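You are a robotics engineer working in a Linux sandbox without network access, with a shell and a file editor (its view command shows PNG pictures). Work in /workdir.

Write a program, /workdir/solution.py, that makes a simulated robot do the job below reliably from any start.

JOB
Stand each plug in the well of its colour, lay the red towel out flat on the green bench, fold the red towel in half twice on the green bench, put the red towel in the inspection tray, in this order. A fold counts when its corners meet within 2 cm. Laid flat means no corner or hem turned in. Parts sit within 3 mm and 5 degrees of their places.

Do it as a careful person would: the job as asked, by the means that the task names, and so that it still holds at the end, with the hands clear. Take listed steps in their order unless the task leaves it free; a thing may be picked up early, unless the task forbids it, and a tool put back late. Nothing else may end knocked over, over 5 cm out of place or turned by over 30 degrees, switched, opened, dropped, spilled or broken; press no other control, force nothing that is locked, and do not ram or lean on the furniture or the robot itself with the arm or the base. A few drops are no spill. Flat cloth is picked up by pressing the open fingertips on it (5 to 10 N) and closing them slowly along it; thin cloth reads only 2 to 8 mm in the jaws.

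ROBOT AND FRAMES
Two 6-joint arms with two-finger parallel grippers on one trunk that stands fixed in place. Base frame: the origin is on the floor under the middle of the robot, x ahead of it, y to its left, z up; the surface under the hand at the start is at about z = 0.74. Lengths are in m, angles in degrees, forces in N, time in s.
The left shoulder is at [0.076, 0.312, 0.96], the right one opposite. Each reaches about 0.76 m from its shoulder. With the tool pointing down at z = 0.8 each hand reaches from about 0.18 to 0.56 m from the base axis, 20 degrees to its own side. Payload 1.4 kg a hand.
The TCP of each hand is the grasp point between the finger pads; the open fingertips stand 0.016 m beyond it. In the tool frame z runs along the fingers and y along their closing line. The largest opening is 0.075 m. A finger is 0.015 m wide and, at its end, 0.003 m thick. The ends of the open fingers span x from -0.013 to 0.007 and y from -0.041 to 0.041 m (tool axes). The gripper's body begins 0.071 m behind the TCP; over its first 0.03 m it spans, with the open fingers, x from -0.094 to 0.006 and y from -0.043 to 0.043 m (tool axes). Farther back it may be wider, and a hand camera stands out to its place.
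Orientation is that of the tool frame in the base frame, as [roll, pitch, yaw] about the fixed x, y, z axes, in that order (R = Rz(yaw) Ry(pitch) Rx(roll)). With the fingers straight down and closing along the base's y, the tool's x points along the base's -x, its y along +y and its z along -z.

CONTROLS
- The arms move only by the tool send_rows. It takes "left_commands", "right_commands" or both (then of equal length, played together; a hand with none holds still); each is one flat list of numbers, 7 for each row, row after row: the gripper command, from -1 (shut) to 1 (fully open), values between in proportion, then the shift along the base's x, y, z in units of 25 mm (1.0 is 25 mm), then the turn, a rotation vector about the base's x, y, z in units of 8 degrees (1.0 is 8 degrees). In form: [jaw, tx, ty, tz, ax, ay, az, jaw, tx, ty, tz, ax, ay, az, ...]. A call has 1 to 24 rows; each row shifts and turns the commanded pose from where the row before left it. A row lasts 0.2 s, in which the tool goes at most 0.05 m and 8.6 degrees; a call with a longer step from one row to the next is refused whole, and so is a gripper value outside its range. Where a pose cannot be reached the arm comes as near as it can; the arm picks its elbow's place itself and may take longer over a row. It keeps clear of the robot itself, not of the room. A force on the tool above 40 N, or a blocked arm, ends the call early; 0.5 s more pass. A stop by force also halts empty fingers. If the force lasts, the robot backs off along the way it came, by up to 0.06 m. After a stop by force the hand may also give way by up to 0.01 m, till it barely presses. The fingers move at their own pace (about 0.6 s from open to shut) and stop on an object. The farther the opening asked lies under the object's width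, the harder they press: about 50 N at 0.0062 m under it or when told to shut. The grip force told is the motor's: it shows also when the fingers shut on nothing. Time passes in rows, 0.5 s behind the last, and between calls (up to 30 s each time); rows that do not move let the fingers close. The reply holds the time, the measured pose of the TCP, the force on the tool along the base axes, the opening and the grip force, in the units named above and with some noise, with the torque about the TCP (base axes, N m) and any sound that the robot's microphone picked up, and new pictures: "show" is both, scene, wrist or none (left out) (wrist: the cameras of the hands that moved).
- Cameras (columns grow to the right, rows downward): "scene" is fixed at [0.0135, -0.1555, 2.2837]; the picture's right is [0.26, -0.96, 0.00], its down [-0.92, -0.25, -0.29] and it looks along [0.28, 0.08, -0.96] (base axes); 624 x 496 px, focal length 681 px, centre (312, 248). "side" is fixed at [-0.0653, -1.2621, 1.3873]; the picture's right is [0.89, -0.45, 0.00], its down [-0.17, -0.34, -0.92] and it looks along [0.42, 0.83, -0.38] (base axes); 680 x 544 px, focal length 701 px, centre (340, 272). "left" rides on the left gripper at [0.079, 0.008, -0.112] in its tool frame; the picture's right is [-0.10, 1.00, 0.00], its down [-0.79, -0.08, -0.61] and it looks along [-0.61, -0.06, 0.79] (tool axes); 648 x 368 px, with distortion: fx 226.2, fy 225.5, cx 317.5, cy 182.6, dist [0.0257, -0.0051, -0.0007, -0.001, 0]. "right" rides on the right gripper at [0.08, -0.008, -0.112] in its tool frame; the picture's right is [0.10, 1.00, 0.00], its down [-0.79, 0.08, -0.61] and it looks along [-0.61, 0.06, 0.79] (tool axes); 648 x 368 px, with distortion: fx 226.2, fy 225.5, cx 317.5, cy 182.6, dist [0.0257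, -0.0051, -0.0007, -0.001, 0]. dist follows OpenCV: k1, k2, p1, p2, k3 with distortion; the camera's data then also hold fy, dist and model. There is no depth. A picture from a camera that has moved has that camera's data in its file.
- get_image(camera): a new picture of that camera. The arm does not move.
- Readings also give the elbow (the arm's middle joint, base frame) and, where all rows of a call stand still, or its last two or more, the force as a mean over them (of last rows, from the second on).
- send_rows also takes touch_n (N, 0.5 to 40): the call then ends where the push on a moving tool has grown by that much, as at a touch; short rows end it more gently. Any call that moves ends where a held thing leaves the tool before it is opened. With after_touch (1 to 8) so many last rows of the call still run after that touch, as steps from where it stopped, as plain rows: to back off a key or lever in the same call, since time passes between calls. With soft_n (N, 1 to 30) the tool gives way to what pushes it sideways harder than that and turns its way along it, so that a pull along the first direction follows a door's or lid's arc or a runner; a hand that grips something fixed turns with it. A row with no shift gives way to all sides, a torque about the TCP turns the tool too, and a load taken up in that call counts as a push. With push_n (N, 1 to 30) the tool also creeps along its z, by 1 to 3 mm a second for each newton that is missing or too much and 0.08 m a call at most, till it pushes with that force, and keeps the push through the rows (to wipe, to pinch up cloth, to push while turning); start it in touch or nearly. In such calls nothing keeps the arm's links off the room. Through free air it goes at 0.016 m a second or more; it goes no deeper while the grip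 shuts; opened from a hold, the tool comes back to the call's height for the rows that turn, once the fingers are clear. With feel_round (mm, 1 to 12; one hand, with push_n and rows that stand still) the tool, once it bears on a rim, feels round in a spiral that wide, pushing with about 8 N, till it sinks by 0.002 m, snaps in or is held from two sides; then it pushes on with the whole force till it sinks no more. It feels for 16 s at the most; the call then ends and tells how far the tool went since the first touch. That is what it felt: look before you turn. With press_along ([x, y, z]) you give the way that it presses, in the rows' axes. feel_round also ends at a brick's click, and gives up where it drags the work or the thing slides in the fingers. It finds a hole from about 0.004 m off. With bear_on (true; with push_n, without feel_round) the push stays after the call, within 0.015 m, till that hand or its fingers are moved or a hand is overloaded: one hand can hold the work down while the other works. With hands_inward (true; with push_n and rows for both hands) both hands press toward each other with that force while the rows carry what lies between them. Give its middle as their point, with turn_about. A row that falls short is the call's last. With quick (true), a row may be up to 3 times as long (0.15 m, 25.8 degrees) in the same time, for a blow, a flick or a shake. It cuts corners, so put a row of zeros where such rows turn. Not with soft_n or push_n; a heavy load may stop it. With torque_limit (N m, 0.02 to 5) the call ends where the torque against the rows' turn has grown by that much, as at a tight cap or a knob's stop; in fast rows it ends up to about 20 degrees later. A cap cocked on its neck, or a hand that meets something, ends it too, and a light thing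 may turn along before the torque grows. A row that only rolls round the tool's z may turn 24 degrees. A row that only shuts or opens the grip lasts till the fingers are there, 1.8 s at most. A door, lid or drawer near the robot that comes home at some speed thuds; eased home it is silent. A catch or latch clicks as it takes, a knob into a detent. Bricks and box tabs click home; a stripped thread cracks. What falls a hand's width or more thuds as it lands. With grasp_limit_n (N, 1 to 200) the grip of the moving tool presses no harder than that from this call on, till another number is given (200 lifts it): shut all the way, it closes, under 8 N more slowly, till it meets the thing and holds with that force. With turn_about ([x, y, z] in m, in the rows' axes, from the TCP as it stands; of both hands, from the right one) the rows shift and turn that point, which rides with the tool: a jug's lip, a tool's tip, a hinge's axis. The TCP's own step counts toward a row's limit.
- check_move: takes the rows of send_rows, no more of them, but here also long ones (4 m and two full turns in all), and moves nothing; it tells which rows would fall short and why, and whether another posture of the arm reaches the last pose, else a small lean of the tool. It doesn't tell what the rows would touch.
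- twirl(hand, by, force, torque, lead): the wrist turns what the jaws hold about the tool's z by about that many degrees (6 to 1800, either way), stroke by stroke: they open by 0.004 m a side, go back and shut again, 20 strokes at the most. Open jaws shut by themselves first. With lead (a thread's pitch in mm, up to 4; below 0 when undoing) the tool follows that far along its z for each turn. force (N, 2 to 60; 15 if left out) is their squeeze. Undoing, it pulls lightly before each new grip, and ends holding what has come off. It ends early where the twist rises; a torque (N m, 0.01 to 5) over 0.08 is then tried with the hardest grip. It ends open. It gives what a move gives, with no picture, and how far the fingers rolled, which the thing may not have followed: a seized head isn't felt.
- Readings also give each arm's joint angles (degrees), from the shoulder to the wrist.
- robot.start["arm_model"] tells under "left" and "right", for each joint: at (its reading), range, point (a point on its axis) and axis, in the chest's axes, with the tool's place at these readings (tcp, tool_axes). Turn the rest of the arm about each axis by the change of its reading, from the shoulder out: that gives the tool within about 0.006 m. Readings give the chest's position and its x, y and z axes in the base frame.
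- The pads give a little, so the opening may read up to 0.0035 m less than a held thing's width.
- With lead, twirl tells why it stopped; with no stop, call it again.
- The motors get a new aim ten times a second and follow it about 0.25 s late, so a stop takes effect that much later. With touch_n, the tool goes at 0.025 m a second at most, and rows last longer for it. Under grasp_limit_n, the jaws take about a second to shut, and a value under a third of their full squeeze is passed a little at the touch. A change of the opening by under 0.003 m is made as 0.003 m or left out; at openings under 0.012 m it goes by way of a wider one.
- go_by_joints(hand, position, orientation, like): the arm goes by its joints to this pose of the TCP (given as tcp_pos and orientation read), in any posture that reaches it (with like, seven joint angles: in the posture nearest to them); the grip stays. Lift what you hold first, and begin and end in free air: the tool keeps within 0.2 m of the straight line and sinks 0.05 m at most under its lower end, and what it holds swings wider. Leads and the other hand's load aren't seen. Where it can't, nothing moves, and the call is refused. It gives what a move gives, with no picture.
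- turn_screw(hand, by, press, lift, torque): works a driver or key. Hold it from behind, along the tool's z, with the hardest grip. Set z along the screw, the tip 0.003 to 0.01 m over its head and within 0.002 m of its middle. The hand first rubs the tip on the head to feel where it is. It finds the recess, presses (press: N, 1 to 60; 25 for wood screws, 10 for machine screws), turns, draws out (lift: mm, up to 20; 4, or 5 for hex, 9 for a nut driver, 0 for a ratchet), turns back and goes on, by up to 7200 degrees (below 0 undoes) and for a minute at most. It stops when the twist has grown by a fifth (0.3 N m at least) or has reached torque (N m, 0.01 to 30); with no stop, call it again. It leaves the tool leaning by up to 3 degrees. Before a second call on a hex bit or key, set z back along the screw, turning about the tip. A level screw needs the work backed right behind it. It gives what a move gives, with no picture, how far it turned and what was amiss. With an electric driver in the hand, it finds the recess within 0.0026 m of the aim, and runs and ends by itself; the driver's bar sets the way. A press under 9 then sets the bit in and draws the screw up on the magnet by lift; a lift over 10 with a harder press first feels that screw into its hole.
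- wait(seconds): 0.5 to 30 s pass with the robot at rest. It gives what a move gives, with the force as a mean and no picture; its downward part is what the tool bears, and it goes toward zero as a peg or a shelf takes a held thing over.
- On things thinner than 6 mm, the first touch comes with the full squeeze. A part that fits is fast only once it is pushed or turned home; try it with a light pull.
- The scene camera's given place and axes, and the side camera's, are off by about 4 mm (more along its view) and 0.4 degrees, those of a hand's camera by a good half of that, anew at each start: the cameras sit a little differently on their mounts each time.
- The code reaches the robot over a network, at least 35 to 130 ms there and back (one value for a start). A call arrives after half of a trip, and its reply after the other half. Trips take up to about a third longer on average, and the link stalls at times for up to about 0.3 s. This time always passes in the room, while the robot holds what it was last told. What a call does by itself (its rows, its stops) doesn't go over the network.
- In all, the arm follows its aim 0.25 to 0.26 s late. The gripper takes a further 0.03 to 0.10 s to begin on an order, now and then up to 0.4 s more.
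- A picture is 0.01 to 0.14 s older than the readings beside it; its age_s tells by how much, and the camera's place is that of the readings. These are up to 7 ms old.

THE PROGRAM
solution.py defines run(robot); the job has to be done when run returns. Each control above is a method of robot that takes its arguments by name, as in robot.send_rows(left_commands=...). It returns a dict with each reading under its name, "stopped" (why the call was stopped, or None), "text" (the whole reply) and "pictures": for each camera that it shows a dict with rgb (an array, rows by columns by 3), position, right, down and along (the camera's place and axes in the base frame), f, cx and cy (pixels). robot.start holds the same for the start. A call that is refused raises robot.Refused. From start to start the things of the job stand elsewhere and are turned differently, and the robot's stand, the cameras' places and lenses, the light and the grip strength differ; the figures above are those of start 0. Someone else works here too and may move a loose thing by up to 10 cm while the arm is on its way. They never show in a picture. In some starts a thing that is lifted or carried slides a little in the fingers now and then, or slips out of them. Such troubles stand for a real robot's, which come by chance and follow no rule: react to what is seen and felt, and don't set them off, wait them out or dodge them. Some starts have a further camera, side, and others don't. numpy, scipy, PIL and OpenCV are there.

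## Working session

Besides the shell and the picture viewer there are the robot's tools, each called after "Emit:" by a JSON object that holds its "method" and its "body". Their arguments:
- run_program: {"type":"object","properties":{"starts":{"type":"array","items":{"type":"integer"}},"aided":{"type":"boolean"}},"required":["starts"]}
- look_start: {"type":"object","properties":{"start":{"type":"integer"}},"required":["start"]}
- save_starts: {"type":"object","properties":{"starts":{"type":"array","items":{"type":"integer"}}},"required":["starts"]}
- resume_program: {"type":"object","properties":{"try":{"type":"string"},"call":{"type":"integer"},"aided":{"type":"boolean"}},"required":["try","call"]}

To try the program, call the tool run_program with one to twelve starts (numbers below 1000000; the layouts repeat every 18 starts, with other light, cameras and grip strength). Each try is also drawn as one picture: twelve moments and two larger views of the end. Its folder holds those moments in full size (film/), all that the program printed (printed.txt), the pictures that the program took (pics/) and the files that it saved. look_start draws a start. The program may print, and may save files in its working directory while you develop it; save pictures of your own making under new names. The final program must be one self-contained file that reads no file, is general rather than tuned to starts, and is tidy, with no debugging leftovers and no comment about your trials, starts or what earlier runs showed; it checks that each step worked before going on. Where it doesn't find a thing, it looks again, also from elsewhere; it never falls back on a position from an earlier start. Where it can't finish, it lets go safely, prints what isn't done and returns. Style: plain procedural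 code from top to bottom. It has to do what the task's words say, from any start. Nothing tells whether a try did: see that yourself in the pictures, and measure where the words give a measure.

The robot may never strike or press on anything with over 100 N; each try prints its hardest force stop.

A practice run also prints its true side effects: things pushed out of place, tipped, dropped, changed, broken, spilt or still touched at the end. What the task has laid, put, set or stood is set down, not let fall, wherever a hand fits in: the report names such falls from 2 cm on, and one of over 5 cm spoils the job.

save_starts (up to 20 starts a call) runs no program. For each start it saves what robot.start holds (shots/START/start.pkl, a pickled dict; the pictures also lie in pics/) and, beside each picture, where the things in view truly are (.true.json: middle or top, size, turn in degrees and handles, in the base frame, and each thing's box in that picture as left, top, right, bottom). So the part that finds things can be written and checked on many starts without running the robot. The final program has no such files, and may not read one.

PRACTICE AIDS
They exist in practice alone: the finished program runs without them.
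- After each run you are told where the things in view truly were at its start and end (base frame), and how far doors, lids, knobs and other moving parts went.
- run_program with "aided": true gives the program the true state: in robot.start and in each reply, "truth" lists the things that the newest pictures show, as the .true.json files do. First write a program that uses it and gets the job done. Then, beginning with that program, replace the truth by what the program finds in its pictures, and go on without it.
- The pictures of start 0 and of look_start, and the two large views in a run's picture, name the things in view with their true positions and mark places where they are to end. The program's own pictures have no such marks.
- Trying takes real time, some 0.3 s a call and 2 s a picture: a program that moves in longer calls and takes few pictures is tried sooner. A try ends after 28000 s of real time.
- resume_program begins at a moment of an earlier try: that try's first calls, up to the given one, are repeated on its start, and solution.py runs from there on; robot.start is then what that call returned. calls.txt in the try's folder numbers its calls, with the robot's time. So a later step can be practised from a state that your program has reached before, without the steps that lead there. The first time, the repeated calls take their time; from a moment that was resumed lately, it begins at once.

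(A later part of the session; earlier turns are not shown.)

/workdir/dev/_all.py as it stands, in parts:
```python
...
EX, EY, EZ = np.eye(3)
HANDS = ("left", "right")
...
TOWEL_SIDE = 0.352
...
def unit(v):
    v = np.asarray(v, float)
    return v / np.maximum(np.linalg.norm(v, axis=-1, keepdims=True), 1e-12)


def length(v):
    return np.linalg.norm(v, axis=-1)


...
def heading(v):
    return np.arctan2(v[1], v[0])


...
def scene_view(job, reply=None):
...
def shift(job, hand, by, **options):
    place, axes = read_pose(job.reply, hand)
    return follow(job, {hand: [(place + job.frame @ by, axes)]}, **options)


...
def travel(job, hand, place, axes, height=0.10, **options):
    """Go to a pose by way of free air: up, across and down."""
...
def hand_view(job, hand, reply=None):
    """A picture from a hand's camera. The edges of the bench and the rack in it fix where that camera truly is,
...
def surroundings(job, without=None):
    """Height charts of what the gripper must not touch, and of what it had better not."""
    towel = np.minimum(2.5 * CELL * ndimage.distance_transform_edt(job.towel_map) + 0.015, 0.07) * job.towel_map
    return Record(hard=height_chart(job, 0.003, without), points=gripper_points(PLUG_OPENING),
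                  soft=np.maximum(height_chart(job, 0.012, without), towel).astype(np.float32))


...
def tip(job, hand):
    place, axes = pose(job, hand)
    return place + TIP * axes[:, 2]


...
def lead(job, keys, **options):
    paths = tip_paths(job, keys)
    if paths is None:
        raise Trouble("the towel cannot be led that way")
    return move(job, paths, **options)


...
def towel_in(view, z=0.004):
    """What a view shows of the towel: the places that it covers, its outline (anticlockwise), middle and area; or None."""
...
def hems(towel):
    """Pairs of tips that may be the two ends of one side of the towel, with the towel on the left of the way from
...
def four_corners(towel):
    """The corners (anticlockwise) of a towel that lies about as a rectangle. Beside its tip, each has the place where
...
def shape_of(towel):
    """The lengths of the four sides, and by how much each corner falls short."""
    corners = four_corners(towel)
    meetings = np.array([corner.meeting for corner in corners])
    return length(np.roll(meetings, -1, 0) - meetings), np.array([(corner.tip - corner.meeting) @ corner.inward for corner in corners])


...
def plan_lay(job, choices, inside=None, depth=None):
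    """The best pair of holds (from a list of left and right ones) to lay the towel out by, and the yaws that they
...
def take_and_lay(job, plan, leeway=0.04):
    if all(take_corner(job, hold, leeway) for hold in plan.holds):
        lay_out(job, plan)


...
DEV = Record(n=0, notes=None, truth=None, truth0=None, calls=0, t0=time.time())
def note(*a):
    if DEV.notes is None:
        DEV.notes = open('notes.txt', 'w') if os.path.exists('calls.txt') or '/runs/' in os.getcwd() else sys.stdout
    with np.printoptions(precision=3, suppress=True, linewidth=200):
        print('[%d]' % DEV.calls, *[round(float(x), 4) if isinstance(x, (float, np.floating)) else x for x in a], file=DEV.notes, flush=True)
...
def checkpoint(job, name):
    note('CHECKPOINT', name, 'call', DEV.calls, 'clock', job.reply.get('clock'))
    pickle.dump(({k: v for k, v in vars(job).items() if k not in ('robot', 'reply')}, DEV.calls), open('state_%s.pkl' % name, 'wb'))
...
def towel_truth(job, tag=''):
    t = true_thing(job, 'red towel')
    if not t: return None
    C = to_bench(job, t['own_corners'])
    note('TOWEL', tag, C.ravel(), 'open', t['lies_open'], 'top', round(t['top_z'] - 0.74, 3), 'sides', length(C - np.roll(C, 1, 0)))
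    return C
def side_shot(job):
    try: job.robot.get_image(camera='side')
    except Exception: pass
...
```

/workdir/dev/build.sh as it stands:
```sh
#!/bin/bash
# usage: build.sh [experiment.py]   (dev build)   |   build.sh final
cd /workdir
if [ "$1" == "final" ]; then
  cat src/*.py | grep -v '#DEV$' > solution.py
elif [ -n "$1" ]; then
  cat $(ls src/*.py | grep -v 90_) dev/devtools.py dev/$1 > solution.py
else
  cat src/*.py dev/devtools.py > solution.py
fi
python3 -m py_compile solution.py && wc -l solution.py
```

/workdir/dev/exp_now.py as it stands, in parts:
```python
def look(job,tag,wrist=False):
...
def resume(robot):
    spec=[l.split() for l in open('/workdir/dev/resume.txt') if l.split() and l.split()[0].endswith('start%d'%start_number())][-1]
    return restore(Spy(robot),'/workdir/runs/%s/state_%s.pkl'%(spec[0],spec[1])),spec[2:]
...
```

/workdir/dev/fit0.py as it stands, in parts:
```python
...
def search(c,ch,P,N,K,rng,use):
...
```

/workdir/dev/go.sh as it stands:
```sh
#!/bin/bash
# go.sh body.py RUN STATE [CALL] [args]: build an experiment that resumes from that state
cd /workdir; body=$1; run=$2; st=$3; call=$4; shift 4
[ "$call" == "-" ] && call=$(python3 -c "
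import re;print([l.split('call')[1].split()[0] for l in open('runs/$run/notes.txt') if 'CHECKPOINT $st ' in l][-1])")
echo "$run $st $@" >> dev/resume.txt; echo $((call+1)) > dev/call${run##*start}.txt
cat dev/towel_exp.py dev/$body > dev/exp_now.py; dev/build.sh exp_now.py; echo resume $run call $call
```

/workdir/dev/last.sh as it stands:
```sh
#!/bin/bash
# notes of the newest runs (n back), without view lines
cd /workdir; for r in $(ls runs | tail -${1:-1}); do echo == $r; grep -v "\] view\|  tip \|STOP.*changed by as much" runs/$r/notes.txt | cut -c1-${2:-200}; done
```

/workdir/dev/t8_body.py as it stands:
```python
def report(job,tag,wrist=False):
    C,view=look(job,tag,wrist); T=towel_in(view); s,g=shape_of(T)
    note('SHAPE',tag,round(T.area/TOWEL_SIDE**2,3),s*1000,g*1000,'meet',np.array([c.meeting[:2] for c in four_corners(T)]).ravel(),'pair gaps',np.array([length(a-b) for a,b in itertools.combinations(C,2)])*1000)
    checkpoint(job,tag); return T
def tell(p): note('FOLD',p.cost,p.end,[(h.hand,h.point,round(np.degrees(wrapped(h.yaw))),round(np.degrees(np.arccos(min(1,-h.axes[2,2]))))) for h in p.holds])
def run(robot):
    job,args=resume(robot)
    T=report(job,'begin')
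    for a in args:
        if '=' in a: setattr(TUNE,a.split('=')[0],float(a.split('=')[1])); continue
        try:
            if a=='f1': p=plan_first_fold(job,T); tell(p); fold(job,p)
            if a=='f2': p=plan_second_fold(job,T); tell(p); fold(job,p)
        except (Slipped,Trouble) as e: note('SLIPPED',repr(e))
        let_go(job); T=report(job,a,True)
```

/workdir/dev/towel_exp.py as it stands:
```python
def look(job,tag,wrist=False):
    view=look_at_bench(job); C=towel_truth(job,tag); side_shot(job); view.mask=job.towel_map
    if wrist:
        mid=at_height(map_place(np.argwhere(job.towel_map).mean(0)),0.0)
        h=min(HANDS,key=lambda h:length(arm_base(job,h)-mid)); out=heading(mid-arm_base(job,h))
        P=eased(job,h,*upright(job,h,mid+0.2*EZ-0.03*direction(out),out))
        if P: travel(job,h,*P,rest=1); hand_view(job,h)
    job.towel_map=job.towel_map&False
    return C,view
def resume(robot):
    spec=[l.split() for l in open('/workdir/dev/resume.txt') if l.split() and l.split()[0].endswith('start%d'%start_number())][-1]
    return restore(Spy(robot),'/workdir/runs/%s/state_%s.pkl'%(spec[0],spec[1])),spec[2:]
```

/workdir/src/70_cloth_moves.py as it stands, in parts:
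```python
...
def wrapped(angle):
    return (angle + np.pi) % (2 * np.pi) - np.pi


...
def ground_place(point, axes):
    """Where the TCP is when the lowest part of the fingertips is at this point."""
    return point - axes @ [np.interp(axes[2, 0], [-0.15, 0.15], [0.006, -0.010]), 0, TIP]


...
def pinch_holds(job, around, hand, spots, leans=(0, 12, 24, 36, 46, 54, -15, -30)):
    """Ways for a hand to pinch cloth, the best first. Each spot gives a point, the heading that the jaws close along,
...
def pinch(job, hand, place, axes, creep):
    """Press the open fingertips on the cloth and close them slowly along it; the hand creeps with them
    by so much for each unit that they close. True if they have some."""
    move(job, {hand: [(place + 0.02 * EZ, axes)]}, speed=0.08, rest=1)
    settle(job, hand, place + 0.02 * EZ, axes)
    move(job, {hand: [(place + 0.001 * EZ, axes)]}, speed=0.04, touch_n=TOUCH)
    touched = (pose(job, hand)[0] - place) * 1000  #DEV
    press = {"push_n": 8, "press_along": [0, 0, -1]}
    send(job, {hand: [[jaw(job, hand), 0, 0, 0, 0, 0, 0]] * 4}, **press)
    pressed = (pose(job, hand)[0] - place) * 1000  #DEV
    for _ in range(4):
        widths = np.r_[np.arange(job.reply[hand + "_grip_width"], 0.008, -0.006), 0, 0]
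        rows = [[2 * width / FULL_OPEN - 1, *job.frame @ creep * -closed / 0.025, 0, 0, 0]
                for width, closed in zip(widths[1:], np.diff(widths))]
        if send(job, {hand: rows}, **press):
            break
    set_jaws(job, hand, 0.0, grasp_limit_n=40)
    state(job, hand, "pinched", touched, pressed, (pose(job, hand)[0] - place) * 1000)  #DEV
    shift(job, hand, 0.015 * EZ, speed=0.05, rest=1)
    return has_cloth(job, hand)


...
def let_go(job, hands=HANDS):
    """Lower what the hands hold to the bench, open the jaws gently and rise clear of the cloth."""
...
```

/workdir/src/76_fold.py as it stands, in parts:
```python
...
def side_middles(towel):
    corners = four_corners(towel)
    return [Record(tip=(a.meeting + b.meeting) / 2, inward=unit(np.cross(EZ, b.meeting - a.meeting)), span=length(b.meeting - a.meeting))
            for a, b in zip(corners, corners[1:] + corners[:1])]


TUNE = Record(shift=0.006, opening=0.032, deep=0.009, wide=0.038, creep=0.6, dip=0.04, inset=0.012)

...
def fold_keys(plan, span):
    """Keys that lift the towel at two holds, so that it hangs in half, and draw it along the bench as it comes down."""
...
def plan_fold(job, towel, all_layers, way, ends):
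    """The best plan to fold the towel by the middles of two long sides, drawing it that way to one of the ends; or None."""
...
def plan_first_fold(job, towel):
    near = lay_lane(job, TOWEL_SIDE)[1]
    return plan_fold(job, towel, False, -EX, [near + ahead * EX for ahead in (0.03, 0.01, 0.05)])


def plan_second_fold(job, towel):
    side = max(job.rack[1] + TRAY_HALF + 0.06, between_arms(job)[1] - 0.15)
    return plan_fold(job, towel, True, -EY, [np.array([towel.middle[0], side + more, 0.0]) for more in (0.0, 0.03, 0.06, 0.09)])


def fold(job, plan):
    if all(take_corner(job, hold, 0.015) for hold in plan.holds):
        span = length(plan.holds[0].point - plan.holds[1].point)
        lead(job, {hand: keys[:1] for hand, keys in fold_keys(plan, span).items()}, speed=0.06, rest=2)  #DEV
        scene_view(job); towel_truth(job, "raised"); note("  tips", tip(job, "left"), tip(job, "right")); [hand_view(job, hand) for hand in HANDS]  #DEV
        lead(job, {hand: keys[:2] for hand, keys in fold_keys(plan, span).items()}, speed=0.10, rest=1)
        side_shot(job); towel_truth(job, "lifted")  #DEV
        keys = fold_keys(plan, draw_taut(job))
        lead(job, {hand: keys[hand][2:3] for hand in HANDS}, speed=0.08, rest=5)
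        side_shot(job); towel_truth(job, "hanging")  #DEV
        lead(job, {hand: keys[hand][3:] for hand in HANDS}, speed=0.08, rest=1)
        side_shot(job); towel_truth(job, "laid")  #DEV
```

```bash
cd /workdir; dev/last.sh 1 260; python3 dev/tw.py 1 side,scene 7 220
```

```text
== 025_start6
[493] TOWEL begin [ 0.034  0.273  0.001 -0.313  0.24   0.005 -0.296 -0.088  0.015  0.048 -0.081  0.001] open 0.98 top 0.015 sides [0.354 0.349 0.329 0.344]
[494] SHAPE begin 0.975 [351.45  351.848 347.551 343.909] [ 6.32   9.723 15.567  8.953] meet [ 0.049 -0.079  0.036  0.273 -0.316  0.252 -0.295 -0.095] pair gaps [348.589 489.303 354.277 328.592 483.092 344.356]
[494] CHECKPOINT begin call 494 clock 819.4
[494] FOLD 0.6975 [-0.25   0.076  0.   ] [('left', array([-0.133,  0.25 ,  0.   ]), -87, 0), ('right', array([-0.118, -0.075,  0.   ]), 93, 0)]
[497] corner moved [0.001 0.004 0.   ]
[505] pinched left [-0.134  0.258  0.018] F [-2.2, -0.5, 9.0] w 0.0075 32.5  [-0.799 -0.191  3.459] [-0.48   0.704  2.069] [-1.564  1.997  1.965]
[509] corner moved [-0.001  0.007  0.   ]
[517] pinched right [-0.12  -0.072  0.017] F [-2.2, -0.2, 10.3] w 0.0 7.3  [-0.072  0.402  4.542] [ 0.478 -0.972  0.77 ] [-0.993 -1.877  0.688]
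[518] STOP stopped in row 3 (right hand): the held thing left the tool; the commanded pose is now the measured one
[521] corner moved [-0.001  0.001  0.   ]
[529] pinched right [-0.118 -0.069  0.017] F [1.2, 1.5, 9.9] w 0.0015 34.5  [ 0.396 -1.555  3.771] [ 0.542 -2.138  0.696] [ 2.236 -2.617  0.832]
[532] TOWEL raised [ 0.02   0.275  0.001 -0.281  0.254  0.006 -0.28  -0.082  0.013  0.033 -0.079  0.001] open 0.89 top 0.052 sides [0.354 0.302 0.336 0.313]
[532]   tips [-0.133  0.255  0.039] [-0.12  -0.065  0.041]
[536] TOWEL lifted [-0.131  0.273  0.041 -0.151  0.251  0.048 -0.144 -0.079  0.049 -0.132 -0.079  0.042] open 0.09 top 0.214 sides [0.352 0.031 0.33  0.014]
[540]   taut 3 0.3386 [4.879 5.014]
[542] TOWEL hanging [ 0.003  0.25   0.045 -0.008  0.233  0.049 -0.018 -0.098  0.051 -0.006 -0.099  0.05 ] open 0.09 top 0.219 sides [0.349 0.021 0.331 0.012]
[545] TOWEL laid [-0.089  0.252  0.006 -0.104  0.236  0.011 -0.101 -0.105  0.001 -0.085 -0.103  0.001] open 0.51 top 0.015 sides [0.355 0.022 0.341 0.016]
[551] TOWEL f1 [-0.092  0.242  0.005 -0.107  0.227  0.01  -0.096 -0.113  0.001 -0.079 -0.11   0.001] open 0.51 top 0.017 sides [0.352 0.022 0.34  0.017]
[554] SHAPE f1 0.497 [354.483 172.85  353.002 177.13 ] [10.849  8.537  1.987  5.305] meet [-0.076 -0.112 -0.088  0.242 -0.26   0.236 -0.253 -0.116] pair gaps [ 21.794 355.045 352.263 340.297 338.281  17.263]
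[554] CHECKPOINT f1 call 554 clock 914.8
[554] FOLD 7.5878 [-0.17  -0.074  0.   ] [('left', array([-0.1 ,  0.07,  0.  ]), -88, 24), ('right', array([-0.239,  0.066,  0.   ]), 91, 24)]
[558] corner moved [ 0.002 -0.     0.   ]
[566] pinched left [-0.129  0.059  0.019] F [0.3, 2.3, 7.3] w 0.0036 35.0  [-0.03   0.11   2.668] [-0.223 -0.286  1.554] [-31.235 -12.141   1.872]
[571] corner moved [-0.012 -0.001  0.   ]
[579] pinched right [-0.243  0.053  0.131] F [-1.6, -1.6, -1.0] w 0.0 0.1  [  7.223 -11.264 115.135] [  7.223 -11.264 115.135] [  8.019 -11.558 114.229]
[582] corner moved [ 0.    -0.002  0.   ]
[590] pinched right [-0.248  0.063  0.127] F [0.1, -0.8, 0.7] w 0.0 42.3  [  0.653  -0.137 110.779] [  0.654  -0.237 110.78 ] [  0.944   0.37  110.359]
[593] corner moved [ 0.    -0.001  0.   ]
[601] pinched right [-0.247  0.063  0.133] F [0.8, 0.5, 0.5] w 0.0 15.4  [ -5.214   0.76  118.132] [ -5.213   0.76  118.032] [ -4.504   0.769 116.039]
[604] corner moved [-0.001 -0.001  0.   ]
[612] pinched right [-0.246  0.064  0.139] F [-0.4, 0.0, -0.3] w 0.0 33.3  [ -9.305   1.735 123.102] [ -9.403   1.735 123.102] [ -9.097   2.135 122.202]
[619] TOWEL f2 [-0.083  0.213  0.004 -0.098  0.202  0.009 -0.096 -0.1    0.001 -0.079 -0.09   0.001] open 0.47 top 0.027 sides [0.303 0.019 0.302 0.02 ]
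[622] SHAPE f2 0.453 [186.585 224.072 432.375 194.255] [-31.345 -61.015  45.274  33.872] meet [-0.096 -0.053 -0.097  0.133 -0.264  0.283 -0.264 -0.15 ] pair gaps [ 19.261 313.284 303.041 302.113 292.727  19.723]
[622] CHECKPOINT f2 call 622 clock 1007.8
11
```

View /workdir/dev/a.png

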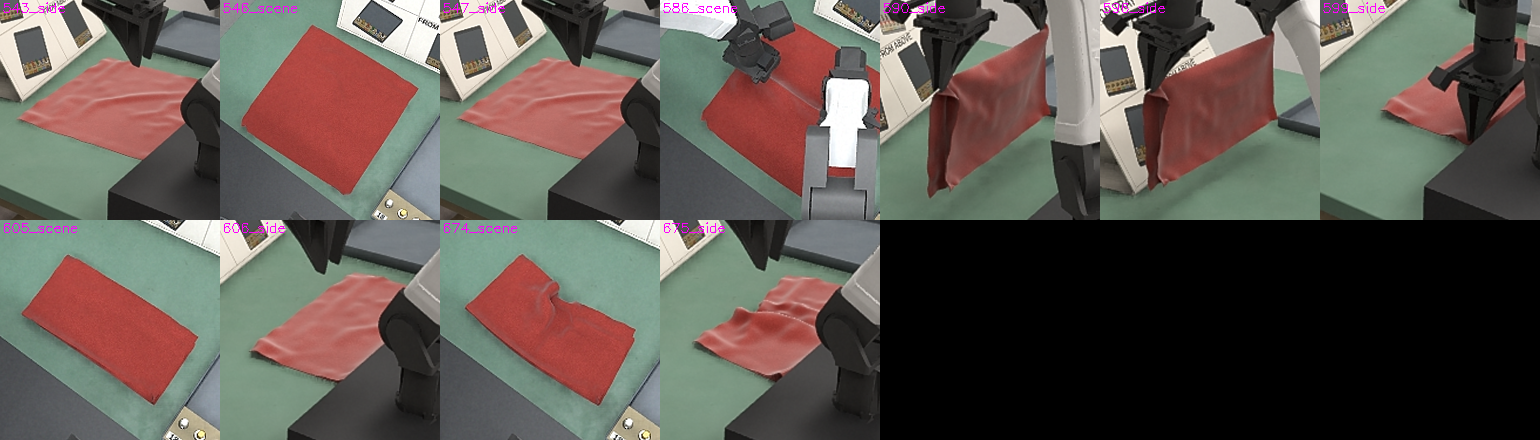

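```bash
cd /workdir; python3 - <<'E'
p='/workdir/src/76_fold.py'; s=open(p).read()
s=s.replace("return plan_fold(job, towel, False, -EX","return plan_fold(job, towel, True, -EX")
s=s.replace('''        lead(job, {hand: keys[:1] for hand, keys in fold_keys(plan, span).items()}, speed=0.06, rest=2)  #DEV
        scene_view(job); towel_truth(job, "raised"); note("  tips", tip(job, "left"), tip(job, "right")); [hand_view(job, hand) for hand in HANDS]  #DEV
''','')
s=s.replace('''        side_shot(job); towel_truth(job, "lifted")  #DEV\n''','')
open(p,'w').write(s)
E
dev/go.sh t8_body.py 021_start14 s1 366 deep=0.005 wide=0.030 shift=0.008 f1 deep=0.010 wide=0.040 shift=0.006 dip=0.07 f2
```

```text
2132 solution.py
resume 021_start14 call 366
```

Emit:
{"method": "resume_program", "body": {"try": "021_start14", "call": 366, "aided": true}}

```text
start 14: the program ran to its end; ended at 761 s after 95 calls; force stops 0; side effects: none; picture: runs/026_start14/film.png
truly, at the start (base frame, m): white setting plug middle [0.573, 0.45, 0.768], turned -61.0 degrees; yellow setting plug middle [0.393, 0.391, 0.768], turned 35.0 degrees; orange setting plug middle [0.748, 0.447, 0.768], turned -49.0 degrees; green setting plug middle [0.485, 0.511, 0.768], turned 53.0 degrees; blue setting plug middle [0.414, 0.507, 0.768], turned -133.0 degrees; black setting plug middle [0.387, 0.579, 0.768], turned -151.0 degrees; red towel middle [0.317, 0.253, 0.76], its own corners [[0.342, 0.247, 0.741], [0.431, 0.2, 0.761], [0.242, 0.265, 0.741], [0.265, 0.336, 0.741]], 23% lying open; green bench top [0.548, 0.17, 0.74], turned -90.0 degrees; inspection tray top [0.447, -0.12, 0.744], turned -90.0 degrees; inspection tray middle [0.408, -0.12, 0.752], turned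 -90.0 degrees
truly, at the end (base frame, m): white setting plug middle [0.294, -0.018, 0.776], turned 73.0 degrees; yellow setting plug middle [0.294, -0.058, 0.776], turned -40.0 degrees; orange setting plug middle [0.294, -0.098, 0.776], turned -149.0 degrees; green setting plug middle [0.294, -0.138, 0.776], turned 130.0 degrees; blue setting plug middle [0.294, -0.178, 0.776], turned 165.0 degrees; black setting plug middle [0.294, -0.218, 0.776], turned 105.0 degrees; red towel middle [0.285, 0.127, 0.75], its own corners [[0.426, 0.155, 0.741], [0.402, 0.232, 0.741], [0.226, 0.222, 0.741], [0.242, 0.137, 0.741]], 35% lying open; green bench top [0.548, 0.17, 0.74], turned -90.0 degrees; inspection tray top [0.447, -0.12, 0.744], turned -90.0 degrees; inspection tray middle [0.408, -0.12, 0.752], turned -90.0 degrees
```

```bash
cd /workdir; dev/last.sh 1 260; python3 dev/tw.py 1 side,scene 7 220
```

```text
== 026_start14
[368] TOWEL begin [ 0.013 -0.106  0.002 -0.012  0.248  0.001 -0.362  0.206 -0.004 -0.327 -0.123  0.019] open 0.98 top 0.019 sides [0.341 0.355 0.353 0.332]
[369] SHAPE begin 0.967 [346.26  341.272 351.502 350.911] [ 3.209  5.206  7.933 15.902] meet [ 0.014 -0.102 -0.012  0.244 -0.352  0.214 -0.335 -0.137] pair gaps [354.883 487.858 340.849 352.546 487.022 331.655]
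[369] CHECKPOINT begin call 369 clock 609.9
[369] FOLD 0.8705 [-0.285  0.059  0.   ] [('left', array([-0.173,  0.224,  0.   ]), 5, 0), ('right', array([-0.153, -0.114,  0.   ]), 6, 12)]
[372] corner moved [-0.     0.001  0.   ]
[380] pinched left [-0.176  0.211  0.018] F [2.5, 1.3, 11.5] w 0.002 35.3  [0.321 0.772 4.207] [-0.336  0.278  1.225] [ -0.699 -14.451   1.786]
[384] corner moved [-0.     0.006  0.   ]
[390] pinched right [-0.15  -0.093  0.016] F [-1.8, -4.1, 9.4] w 0.0007 2.0  [ 0.205 -0.081  0.244] [ 0.31  -0.093 -1.054] [ 0.618 15.218 -0.489]
[391] STOP stopped in row 3 (right hand): the held thing left the tool; the commanded pose is now the measured one
[394] corner moved [-0.005  0.004  0.   ]
[402] pinched right [-0.156 -0.085  0.016] F [1.9, 0.4, 11.5] w 0.002 36.7  [ 0.337 -0.934  2.731] [ 0.358 -0.873 -0.964] [ 0.09  16.617 -0.525]
[408]   taut 3 0.3306 [6.471 7.596]
[410] TOWEL hanging [-0.009 -0.106  0.082  0.005  0.244  0.104 -0.042  0.217  0.043 -0.077 -0.118  0.059] open 0.2 top 0.225 sides [0.073 0.351 0.082 0.337]
[413] TOWEL laid [-0.131 -0.101  0.013 -0.139  0.255  0.001 -0.153  0.232  0.001 -0.16  -0.12   0.005] open 0.5 top 0.021 sides [0.036 0.356 0.027 0.352]
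[419] TOWEL f1 [-0.135 -0.11   0.011 -0.135  0.243  0.001 -0.149  0.221  0.001 -0.167 -0.128  0.004] open 0.52 top 0.015 sides [0.037 0.353 0.026 0.349]
[422] SHAPE f1 0.512 [351.08  188.508 365.548 170.758] [ 3.86  14.33  14.644  8.403] meet [-0.303  0.233 -0.32  -0.118 -0.132 -0.123 -0.132  0.242] pair gaps [353.142 331.447  37.376  26.077 372.39  349.477]
[422] CHECKPOINT f1 call 422 clock 691.3
[422] FOLD 5.886 [-0.222 -0.112  0.   ] [('left', array([-0.142,  0.065,  0.   ]), 90, 0), ('right', array([-0.302,  0.063,  0.   ]), 87, 36)]
[425] corner moved [-0.     0.002  0.   ]
[432] pinched left [-0.154  0.062  0.019] F [-0.3, 1.2, 8.1] w 0.0023 36.0  [ 1.493 -0.822  3.037] [ 1.442 -1.346  1.886] [-12.853  -3.461   2.693]
[436] corner moved [ 0.002 -0.001  0.   ]
[444] pinched right [-0.275  0.068  0.016] F [-1.8, -2.9, 7.9] w 0.002 35.9  [ 0.629 -0.197  4.958] [-1.317 -0.684  0.316] [24.25  10.426 -0.015]
[447]   taut 0 0.14 [5.889 4.604]
[449] TOWEL hanging [-0.117  0.107  0.076 -0.137  0.191  0.068 -0.295  0.135  0.001 -0.308  0.082  0.001] open 0.19 top 0.224 sides [0.207 0.087 0.181 0.055]
[452] TOWEL laid [-0.123 -0.012  0.001 -0.147  0.063  0.001 -0.323  0.053  0.001 -0.305 -0.032  0.001] open 0.34 top 0.038 sides [0.183 0.079 0.176 0.087]
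[458] TOWEL f2 [-0.122 -0.015  0.001 -0.146  0.062  0.001 -0.322  0.052  0.001 -0.306 -0.033  0.001] open 0.35 top 0.036 sides [0.185 0.081 0.176 0.086]
[461] SHAPE f2 0.334 [183.495 147.474 244.132 237.616] [  0.606 -24.753   4.442  43.02 ] meet [-0.143  0.05  -0.326  0.048 -0.336 -0.099 -0.107 -0.185] pair gaps [ 80.654 210.924 184.878 176.284 186.078  86.493]
[461] CHECKPOINT f2 call 461 clock 760.8
11
```

View /workdir/dev/a.png

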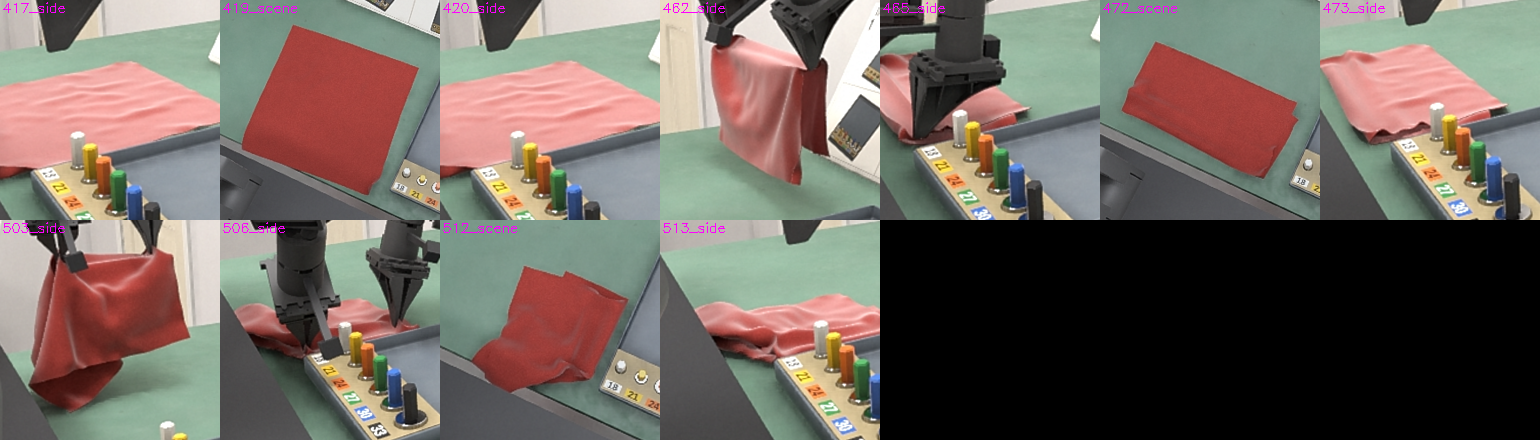

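```bash
cd /workdir; cat old/76_fold_corners.py; sed -n 1,30p src/60_plugs.py; sed -n 66,90p src/50_calibrate.py; sed -n 98,106p src/62_plug_moves.py
```

```text
# ---------------------------------------------------------------- folding the towel

def fold_keys(job, hold, start, goal, yaw):
    """Keys that carry a pinched corner over to its goal: the cloth peels off and is laid down again without a pull."""
    run = at_height(goal - start, 0.0)
    stops = ((0.5, 0.44 * length(run)), (0.88, 0.045), (1.0, 0.022), (1.0, 0.010))
    return [(at_height(start + 0.1 * run, 0.045), hold.axes)] + [
        upright(job, hold.hand, at_height(start + share * run, height), yaw) for share, height in stops]


def plan_fold(job, corners, sides):
    """The best way to fold one of these sides (each from its corner to the next) onto the opposite one, or None."""
    around, plans = surroundings(job), []
    for (side, cost), hands in itertools.product(sides.items(), (HANDS, HANDS[::-1])):
        ends, targets = [corners[side], corners[(side + 1) % 4]], [corners[side - 1], corners[(side + 2) % 4]]
        goals = {hand: target.meeting + FOLD_INSET * target.inward for hand, target in zip(hands, targets)}
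        across = heading(targets[0].meeting - ends[0].meeting)
        choices = [corner_holds(job, around, hand, end) for hand, end in zip(hands, ends)]
        for holds, twists in itertools.product(itertools.product(*choices), itertools.product((0.8, 0.0), repeat=2)):
            yaws = {hold.hand: hold.yaw + twist * wrapped(across - hold.closing) for hold, twist in zip(holds, twists)}
            plans.append(Record(holds=holds, goals=goals, yaws=yaws, cost=cost + holds[0].cost + holds[1].cost + sum(
                abs(wrapped(across - hold.closing - tool_yaw(upright(job, hold.hand, goals[hold.hand], yaws[hold.hand])[1]) + hold.yaw))
                for hold in holds)))
    for plan in sorted(plans, key=lambda plan: plan.cost)[:300]:
        starts = {hold.hand: (ground_place(hold.point, hold.axes), hold.axes) for hold in plan.holds}
        if tip_paths(job, {hold.hand: fold_keys(job, hold, hold.point, plan.goals[hold.hand], plan.yaws[hold.hand])
                           for hold in plan.holds}, starts):
            return plan
    return None


def fold(job, plan):
    if all(take_corner(job, hold, 0.015) for hold in plan.holds):
        keys = {hold.hand: fold_keys(job, hold, tip(job, hold.hand), plan.goals[hold.hand], plan.yaws[hold.hand]) for hold in plan.holds}
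        lead(job, {hand: keys[hand][:2] for hand in keys}, speed=0.08); side_shot(job)  #DEV
        keys = {hand: keys[hand][2:] for hand in keys}  #DEV
        lead(job, keys, speed=0.08, rest=1)
        side_shot(job); towel_truth(job, "over"); note("  tips", tip(job, "left"), tip(job, "right"), plan.goals)  #DEV


# ---------------------------------------------------------------- choosing how to hold a plug

def gripper_points(opening):
    """Points all over the fingers, the gripper's body and the camera, in the tool frame."""
    points = []
    for z in np.linspace(TIP, -0.064, 15):
        back, thick = np.interp(z, [-0.064, TIP], [-0.094, -0.010]), np.interp(z, [-0.064, TIP], [0.027, 0.003])
        points += [[x, side * (opening / 2 + y), z] for x in np.linspace(back, 0.006, 2 + int(-back / 0.006))
                   for y in (0, thick) for side in (-1, 1)]
    points += [[x, y, z] for x in np.linspace(-0.094, 0.006, 9) for y in np.linspace(-0.048, 0.048, 9) for z in (-0.066, -0.10)]
    points += [[x, y, z] for x, z in ((0.066, -0.122), (0.080, -0.111), (0.094, -0.100), (0.102, -0.110), (0.110, -0.121))
               for y in (-0.024, -0.008, 0.008, 0.024)]
    return np.array(points)


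def height_chart(job, margin, without=None):
    """Heights of the hard things on the map, each made wider by a margin."""
    points = map_points()
    chart = tray_height(job, points, margin)
    for colour, plug in job.plugs.items():
        if colour != without:
            for along, radius in ((0.005, FOOT_RADIUS[colour]), (FOOT_TOP, FOOT_RADIUS[colour]), (0.04, 0.008), (PLUG_TOP, 0.008)):
                middle = plug.foot + along * plug.up
                covered = length(points[..., :2] - middle[:2]) < radius + margin
                chart = np.maximum(chart, covered * (middle[2] + radius * length(plug.up[:2])))
    return chart.astype(np.float32)


    if view.agreeing >= 15 and surprise < 40:
        gain = arm.doubt @ slopes.T @ np.linalg.inv(doubt)
        arm.errors = arm.errors + gain @ change
        arm.doubt = arm.doubt - gain @ (doubt - left) @ gain.T
        view = nudged(view, change)
    else:
        view.agreeing = 0
    axes = view.axes @ (rotation(arm.errors[15:18]) @ arm.mount_axes).T
    view.tool = view.place - axes @ (arm.mount_place + arm.errors[12:15]), axes
    dev_view(job, hand, view, picture)  #DEV
    return view


def finger_tip(view, pixel):
    """The end of the dark finger near this pixel, or None if the background hides it."""
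    offsets = np.stack(np.meshgrid(np.arange(-10, 10.1, 0.25), np.arange(-10, 16.1, 0.25)), -1)
    patch = sample(view.light, pixel + offsets)
    dark, bright = np.percentile(patch[-24:], 15), np.median(patch[:12])
    if bright < 1.6 * dark or patch[:12].min() < (dark + bright) / 2:
        return None
    finger = blobs(patch < (dark + bright) / 2)[0]
    top = np.argmax(finger.sum(1) >= 8)
    if not 8 < top < 72 or finger[top + 12].sum() > 36:
        return None
    return pixel + offsets[top:top + 6][finger[top:top + 6]].mean(0)
def settle(job, hand, place, axes):
    """Take out the last millimetres that friction leaves."""
    for _ in range(3):
        if length(pose(job, hand)[0] - place) < 0.0008:
            break
        move(job, {hand: [(place, axes)]}, rest=1)


def refit_plug(view, colour, plug):
```

```bash
cd /workdir; cat > dev/t39.py <<'E'
import re,glob,numpy as np
np.set_printoptions(suppress=True,precision=0,linewidth=200)
num=lambda s:np.array([float(x) for x in re.findall(r'-?\d+\.\d*(?:e-?\d+)?',s)])
for f in sorted(glob.glob('/workdir/runs/02[0-2]*/notes.txt')):
    L=open(f).read().split('\n')
    for i,l in enumerate(L):
        if '  tips ' in l:
            T=num(l.split('tips')[1])[:6].reshape(2,3)
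            nx=[m for m in L[i+1:] if ' TOWEL ' in m or 'pinched' in m]
            if not nx or 'TOWEL look' not in nx[0] and 'TOWEL end' not in nx[0]: continue
            C=num(nx[0].split('[')[2])[:12].reshape(4,3); op=re.search(r'open (\S+)',nx[0]).group(1)
            out=[]
            for t,s in zip(T,(1,-1)):
                c=C[np.argmin(np.linalg.norm((C-t)[:,:2],axis=1))]; out.append(1000*np.r_[(c-t)[:2]*[-1,s],c[2]])
            print(f.split('/')[-2],op,'span',round(np.linalg.norm(T[0]-T[1]),3),*out)
E
python3 dev/t39.py
```

```text
021_start14 0.98 span 0.328 [35. -8. -4.] [ 8.  9. 19.]
022_start1 0.79 span 0.329 [-14.  -6.   4.] [-12.   7.   3.]
022_start1 0.71 span 0.322 [19.  4.  1.] [-4. 23.  6.]
022_start1 0.75 span 0.326 [-9. -6.  9.] [-8. 27.  3.]
022_start11 0.87 span 0.335 [-22.  14.   8.] [-8. -8. 16.]
022_start11 0.85 span 0.337 [-23.   3.  10.] [-19.   5.   7.]
022_start11 0.87 span 0.342 [-20. -12.  10.] [-18.  13.   9.]
022_start12 0.47 span 0.243 [-18. -11.  15.] [ 15. -37.  36.]
022_start12 0.74 span 0.286 [-5. 41. 24.] [ 2. -7.  2.]
022_start12 0.77 span 0.328 [14.  1. 14.] [-12. -47.   2.]
022_start17 0.51 span 0.447 [ 9. 53.  3.] [ 35. -11.   3.]
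022_start17 0.85 span 0.3 [-5.  6. 20.] [-16.  24.   2.]
022_start17 0.84 span 0.351 [-11. -19.  10.] [-21.   9.   8.]
022_start2 0.89 span 0.34 [ 5.  1. 20.] [-15.  -4.   8.]
022_start2 0.88 span 0.336 [10. 10. 32.] [ -1. -20.  11.]
022_start2 0.91 span 0.335 [ 1. -1. 23.] [-10.  -4.  26.]
022_start4 0.74 span 0.295 [ 25. -14.  40.] [-15.  10.   8.]
022_start4 0.77 span 0.311 [33. 18. 15.] [ -2. -12.  10.]
022_start4 0.86 span 0.305 [-0. -8.  1.] [31. -3. 14.]
022_start5 0.9 span 0.336 [ -0. -16.  21.] [-17.  21.   3.]
022_start5 0.91 span 0.336 [16. -4. 14.] [-6. 16.  2.]
022_start5 0.92 span 0.326 [-11.  11.  14.] [-7. 11.  3.]
022_start6 0.8 span 0.308 [-42.  35.   3.] [-31.   4.   3.]
022_start6 0.98 span 0.332 [39. -3.  5.] [20. -1. 15.]
022_start7 0.86 span 0.341 [-17.  -5.   6.] [-10. -15.   2.]
022_start7 0.85 span 0.357 [ 6. 12. 14.] [-26. -28.  18.]
022_start7 0.91 span 0.33 [-2. 10. 11.] [-5. -5. 18.]
022_start8 0.82 span 0.299 [-42.  20.   4.] [-40.  15.   6.]
022_start8 0.83 span 0.334 [-13.   0.   4.] [-42.  12.   2.]
022_start8 0.91 span 0.304 [-9.  9.  8.] [-1. 19.  5.]
```

```bash
cd /workdir; python3 - <<'E'
p='/workdir/src/70_cloth_moves.py'; s=open(p).read()
s=s.replace('''press = {"push_n": 8,''','''press = {"push_n": TUNE.push,''')
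open(p,'w').write(s)
p='/workdir/src/76_fold.py'; s=open(p).read()
s=s.replace("return plan_fold(job, towel, True, -EX","return plan_fold(job, towel, False, -EX").replace("TUNE = Record(shift","TUNE = Record(push=8, along=0.035, hem=0.008, shift")
open(p,'w').write(s)
E
cat > dev/t8_body.py <<'E'
def report(job,tag,wrist=False):
    C,view=look(job,tag,wrist); T=towel_in(view); s,g=shape_of(T)
    note('SHAPE',tag,round(T.area/TOWEL_SIDE**2,3),s*1000,g*1000,'meet',np.array([c.meeting[:2] for c in four_corners(T)]).ravel(),'pair gaps',np.array([length(a-b) for a,b in itertools.combinations(C,2)])*1000)
    checkpoint(job,tag); return T
def tell(p): note('PLAN',p.cost,[(h.hand,h.point,round(np.degrees(wrapped(h.yaw))),round(np.degrees(np.arccos(min(1,-h.axes[2,2]))))) for h in p.holds])
def layers_test(job,T):
    side=min(side_middles(T),key=lambda s:s.inward[0]); along=np.cross(EZ,side.inward); around=surroundings(job)
    for u,inset,opening,push in ((-0.11,0.035,0.03,8),(-0.04,0.035,0.07,8),(0.04,0.035,0.05,20),(0.11,0.035,0.05,4),(0,0.10,0.07,14)):
        TUNE.push=push; spot=Record(point=side.tip+u*along+inset*side.inward,closing=heading(along),opening=opening,cost=0)
        h=min((h for hand in HANDS for h in pinch_holds(job,around,hand,[spot])),key=lambda h:h.cost); place=ground_place(h.point,h.axes)
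        job.arms[h.hand].opening=opening; travel(job,h.hand,place+0.05*EZ,h.axes,height=0.05); note('TEST',u,inset,opening,push)
        pinch(job,h.hand,place,h.axes,np.zeros(3)); shift(job,h.hand,0.02*EZ,rest=1); side_shot(job); towel_truth(job); shift(job,h.hand,-0.03*EZ); let_go(job)
def hem_pleats(job,T,hem):
    around=surroundings(job); a,b=hem.ends; u=unit(b.tip-a.tip); inward=np.cross(EZ,u); choices=[]
    def holds(hand,end,way):
        near=T.outline[np.argmin(length(T.outline-(end.tip+TUNE.along*way-0.01*inward)))]
        return pinch_holds(job,around,hand,[Record(point=near+TUNE.hem*inward,closing=heading(u),opening=TUNE.opening,cost=0.0,corner=end,creep=np.zeros(3),dip=0.0)])
    for ends in (((a,u),(b,-u)),((b,-u),(a,u))):
        choices+=itertools.product(*(holds(hand,*e) for hand,e in zip(HANDS,ends)))
    return plan_lay(job,choices)
def run(robot):
    job,args=resume(robot)
    T=report(job,'begin')
    for a in args:
        if '=' in a: setattr(TUNE,a.split('=')[0],float(a.split('=')[1])); continue
        try:
            if a=='f1': p=plan_first_fold(job,T); tell(p); fold(job,p)
            if a=='f2': p=plan_second_fold(job,T); tell(p); fold(job,p)
            if a=='layers': layers_test(job,T)
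            if a.startswith('hem'): p=hem_pleats(job,T,hems(T)[0]); tell(p); take_and_lay(job,p)
        except (Slipped,Trouble) as e: note('SLIPPED',repr(e))
        let_go(job); T=report(job,a)
E
dev/go.sh t8_body.py 025_start6 f1 554 layers; dev/go.sh t8_body.py 022_start5 s1 321 hem1 hem2
```

```text
2149 solution.py
resume 025_start6 call 554
2149 solution.py
resume 022_start5 call 321
```

Emit:
{"method": "resume_program", "body": {"try": "025_start6", "call": 554, "aided": true}}

```text
start 6: the program ran to its end; ended at 1050 s after 81 calls; force stops 0; side effects: none; picture: runs/027_start6/film.png
truly, at the start (base frame, m): white setting plug middle [0.675, 0.288, 0.768], turned 141.0 degrees; yellow setting plug middle [0.437, 0.335, 0.768], turned -81.0 degrees; orange setting plug middle [0.41, 0.199, 0.768], turned 144.0 degrees; green setting plug middle [0.507, 0.178, 0.768], turned -54.0 degrees; blue setting plug middle [0.511, 0.254, 0.768], turned 129.0 degrees; black setting plug middle [0.321, 0.242, 0.768], turned -107.0 degrees; red towel middle [0.301, 0.063, 0.758], its own corners [[0.324, 0.057, 0.741], [0.392, -0.026, 0.754], [0.227, 0.094, 0.744], [0.22, 0.181, 0.744]], 23% lying open; green bench top [0.498, -0.08, 0.74], turned -90.0 degrees; inspection tray top [0.397, -0.37, 0.744], turned -90.0 degrees; inspection tray middle [0.358, -0.37, 0.752], turned -90.0 degrees; inspection leaflet middle [0.692, -0.062, 0.873], turned -81.0 degrees
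truly, at the end (base frame, m): white setting plug middle [0.244, -0.268, 0.776], turned 120.0 degrees; yellow setting plug middle [0.244, -0.308, 0.776], turned 119.0 degrees; orange setting plug middle [0.244, -0.348, 0.776], turned 30.0 degrees; green setting plug middle [0.244, -0.388, 0.776], turned 30.0 degrees; blue setting plug middle [0.244, -0.428, 0.776], turned 74.0 degrees; black setting plug middle [0.244, -0.468, 0.776], turned 58.0 degrees; red towel middle [0.347, -0.004, 0.745], its own corners [[0.427, 0.145, 0.741], [0.408, 0.146, 0.746], [0.436, -0.15, 0.741], [0.456, -0.142, 0.741]], 43% lying open; green bench top [0.498, -0.08, 0.74], turned -90.0 degrees; inspection tray top [0.397, -0.37, 0.744], turned -90.0 degrees; inspection tray middle [0.358, -0.37, 0.752], turned -90.0 degrees
```

Emit:
{"method": "resume_program", "body": {"try": "022_start5", "call": 321, "aided": true}}

```text
start 5: the program ran to its end; ended at 708 s after 102 calls; force stops 0; side effects: none; picture: runs/028_start5/film.png
truly, at the start (base frame, m): white setting plug middle [0.359, 0.187, 0.768], turned -33.0 degrees; yellow setting plug middle [0.316, 0.2, 0.768], turned -112.0 degrees; orange setting plug middle [0.542, 0.149, 0.768], turned 27.0 degrees; green setting plug middle [0.463, 0.13, 0.768], turned -95.0 degrees; blue setting plug middle [0.477, 0.247, 0.768], turned -91.0 degrees; black setting plug middle [0.356, 0.131, 0.768], turned -125.0 degrees; red towel middle [0.462, -0.087, 0.76], its own corners [[0.484, -0.096, 0.741], [0.523, -0.2, 0.755], [0.392, -0.033, 0.741], [0.467, 0.024, 0.741]], 21% lying open; green bench top [0.598, -0.18, 0.74], turned -90.0 degrees; inspection tray top [0.497, -0.47, 0.744],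 turned -90.0 degrees; inspection tray middle [0.458, -0.47, 0.752], turned -90.0 degrees
truly, at the end (base frame, m): white setting plug middle [0.344, -0.368, 0.776], turned -136.0 degrees; yellow setting plug middle [0.344, -0.408, 0.776], turned -105.0 degrees; orange setting plug middle [0.344, -0.448, 0.776], turned -92.0 degrees; green setting plug middle [0.344, -0.488, 0.776], turned 58.0 degrees; blue setting plug middle [0.344, -0.528, 0.776], turned 134.0 degrees; black setting plug middle [0.344, -0.568, 0.776], turned -46.0 degrees; red towel middle [0.374, 0.02, 0.744], its own corners [[0.308, -0.117, 0.742], [0.492, -0.151, 0.741], [0.474, 0.198, 0.741], [0.297, 0.138, 0.742]], 71% lying open; green bench top [0.598, -0.18, 0.74], turned -90.0 degrees; inspection tray top [0.497, -0.47, 0.744], turned -90.0 degrees
```

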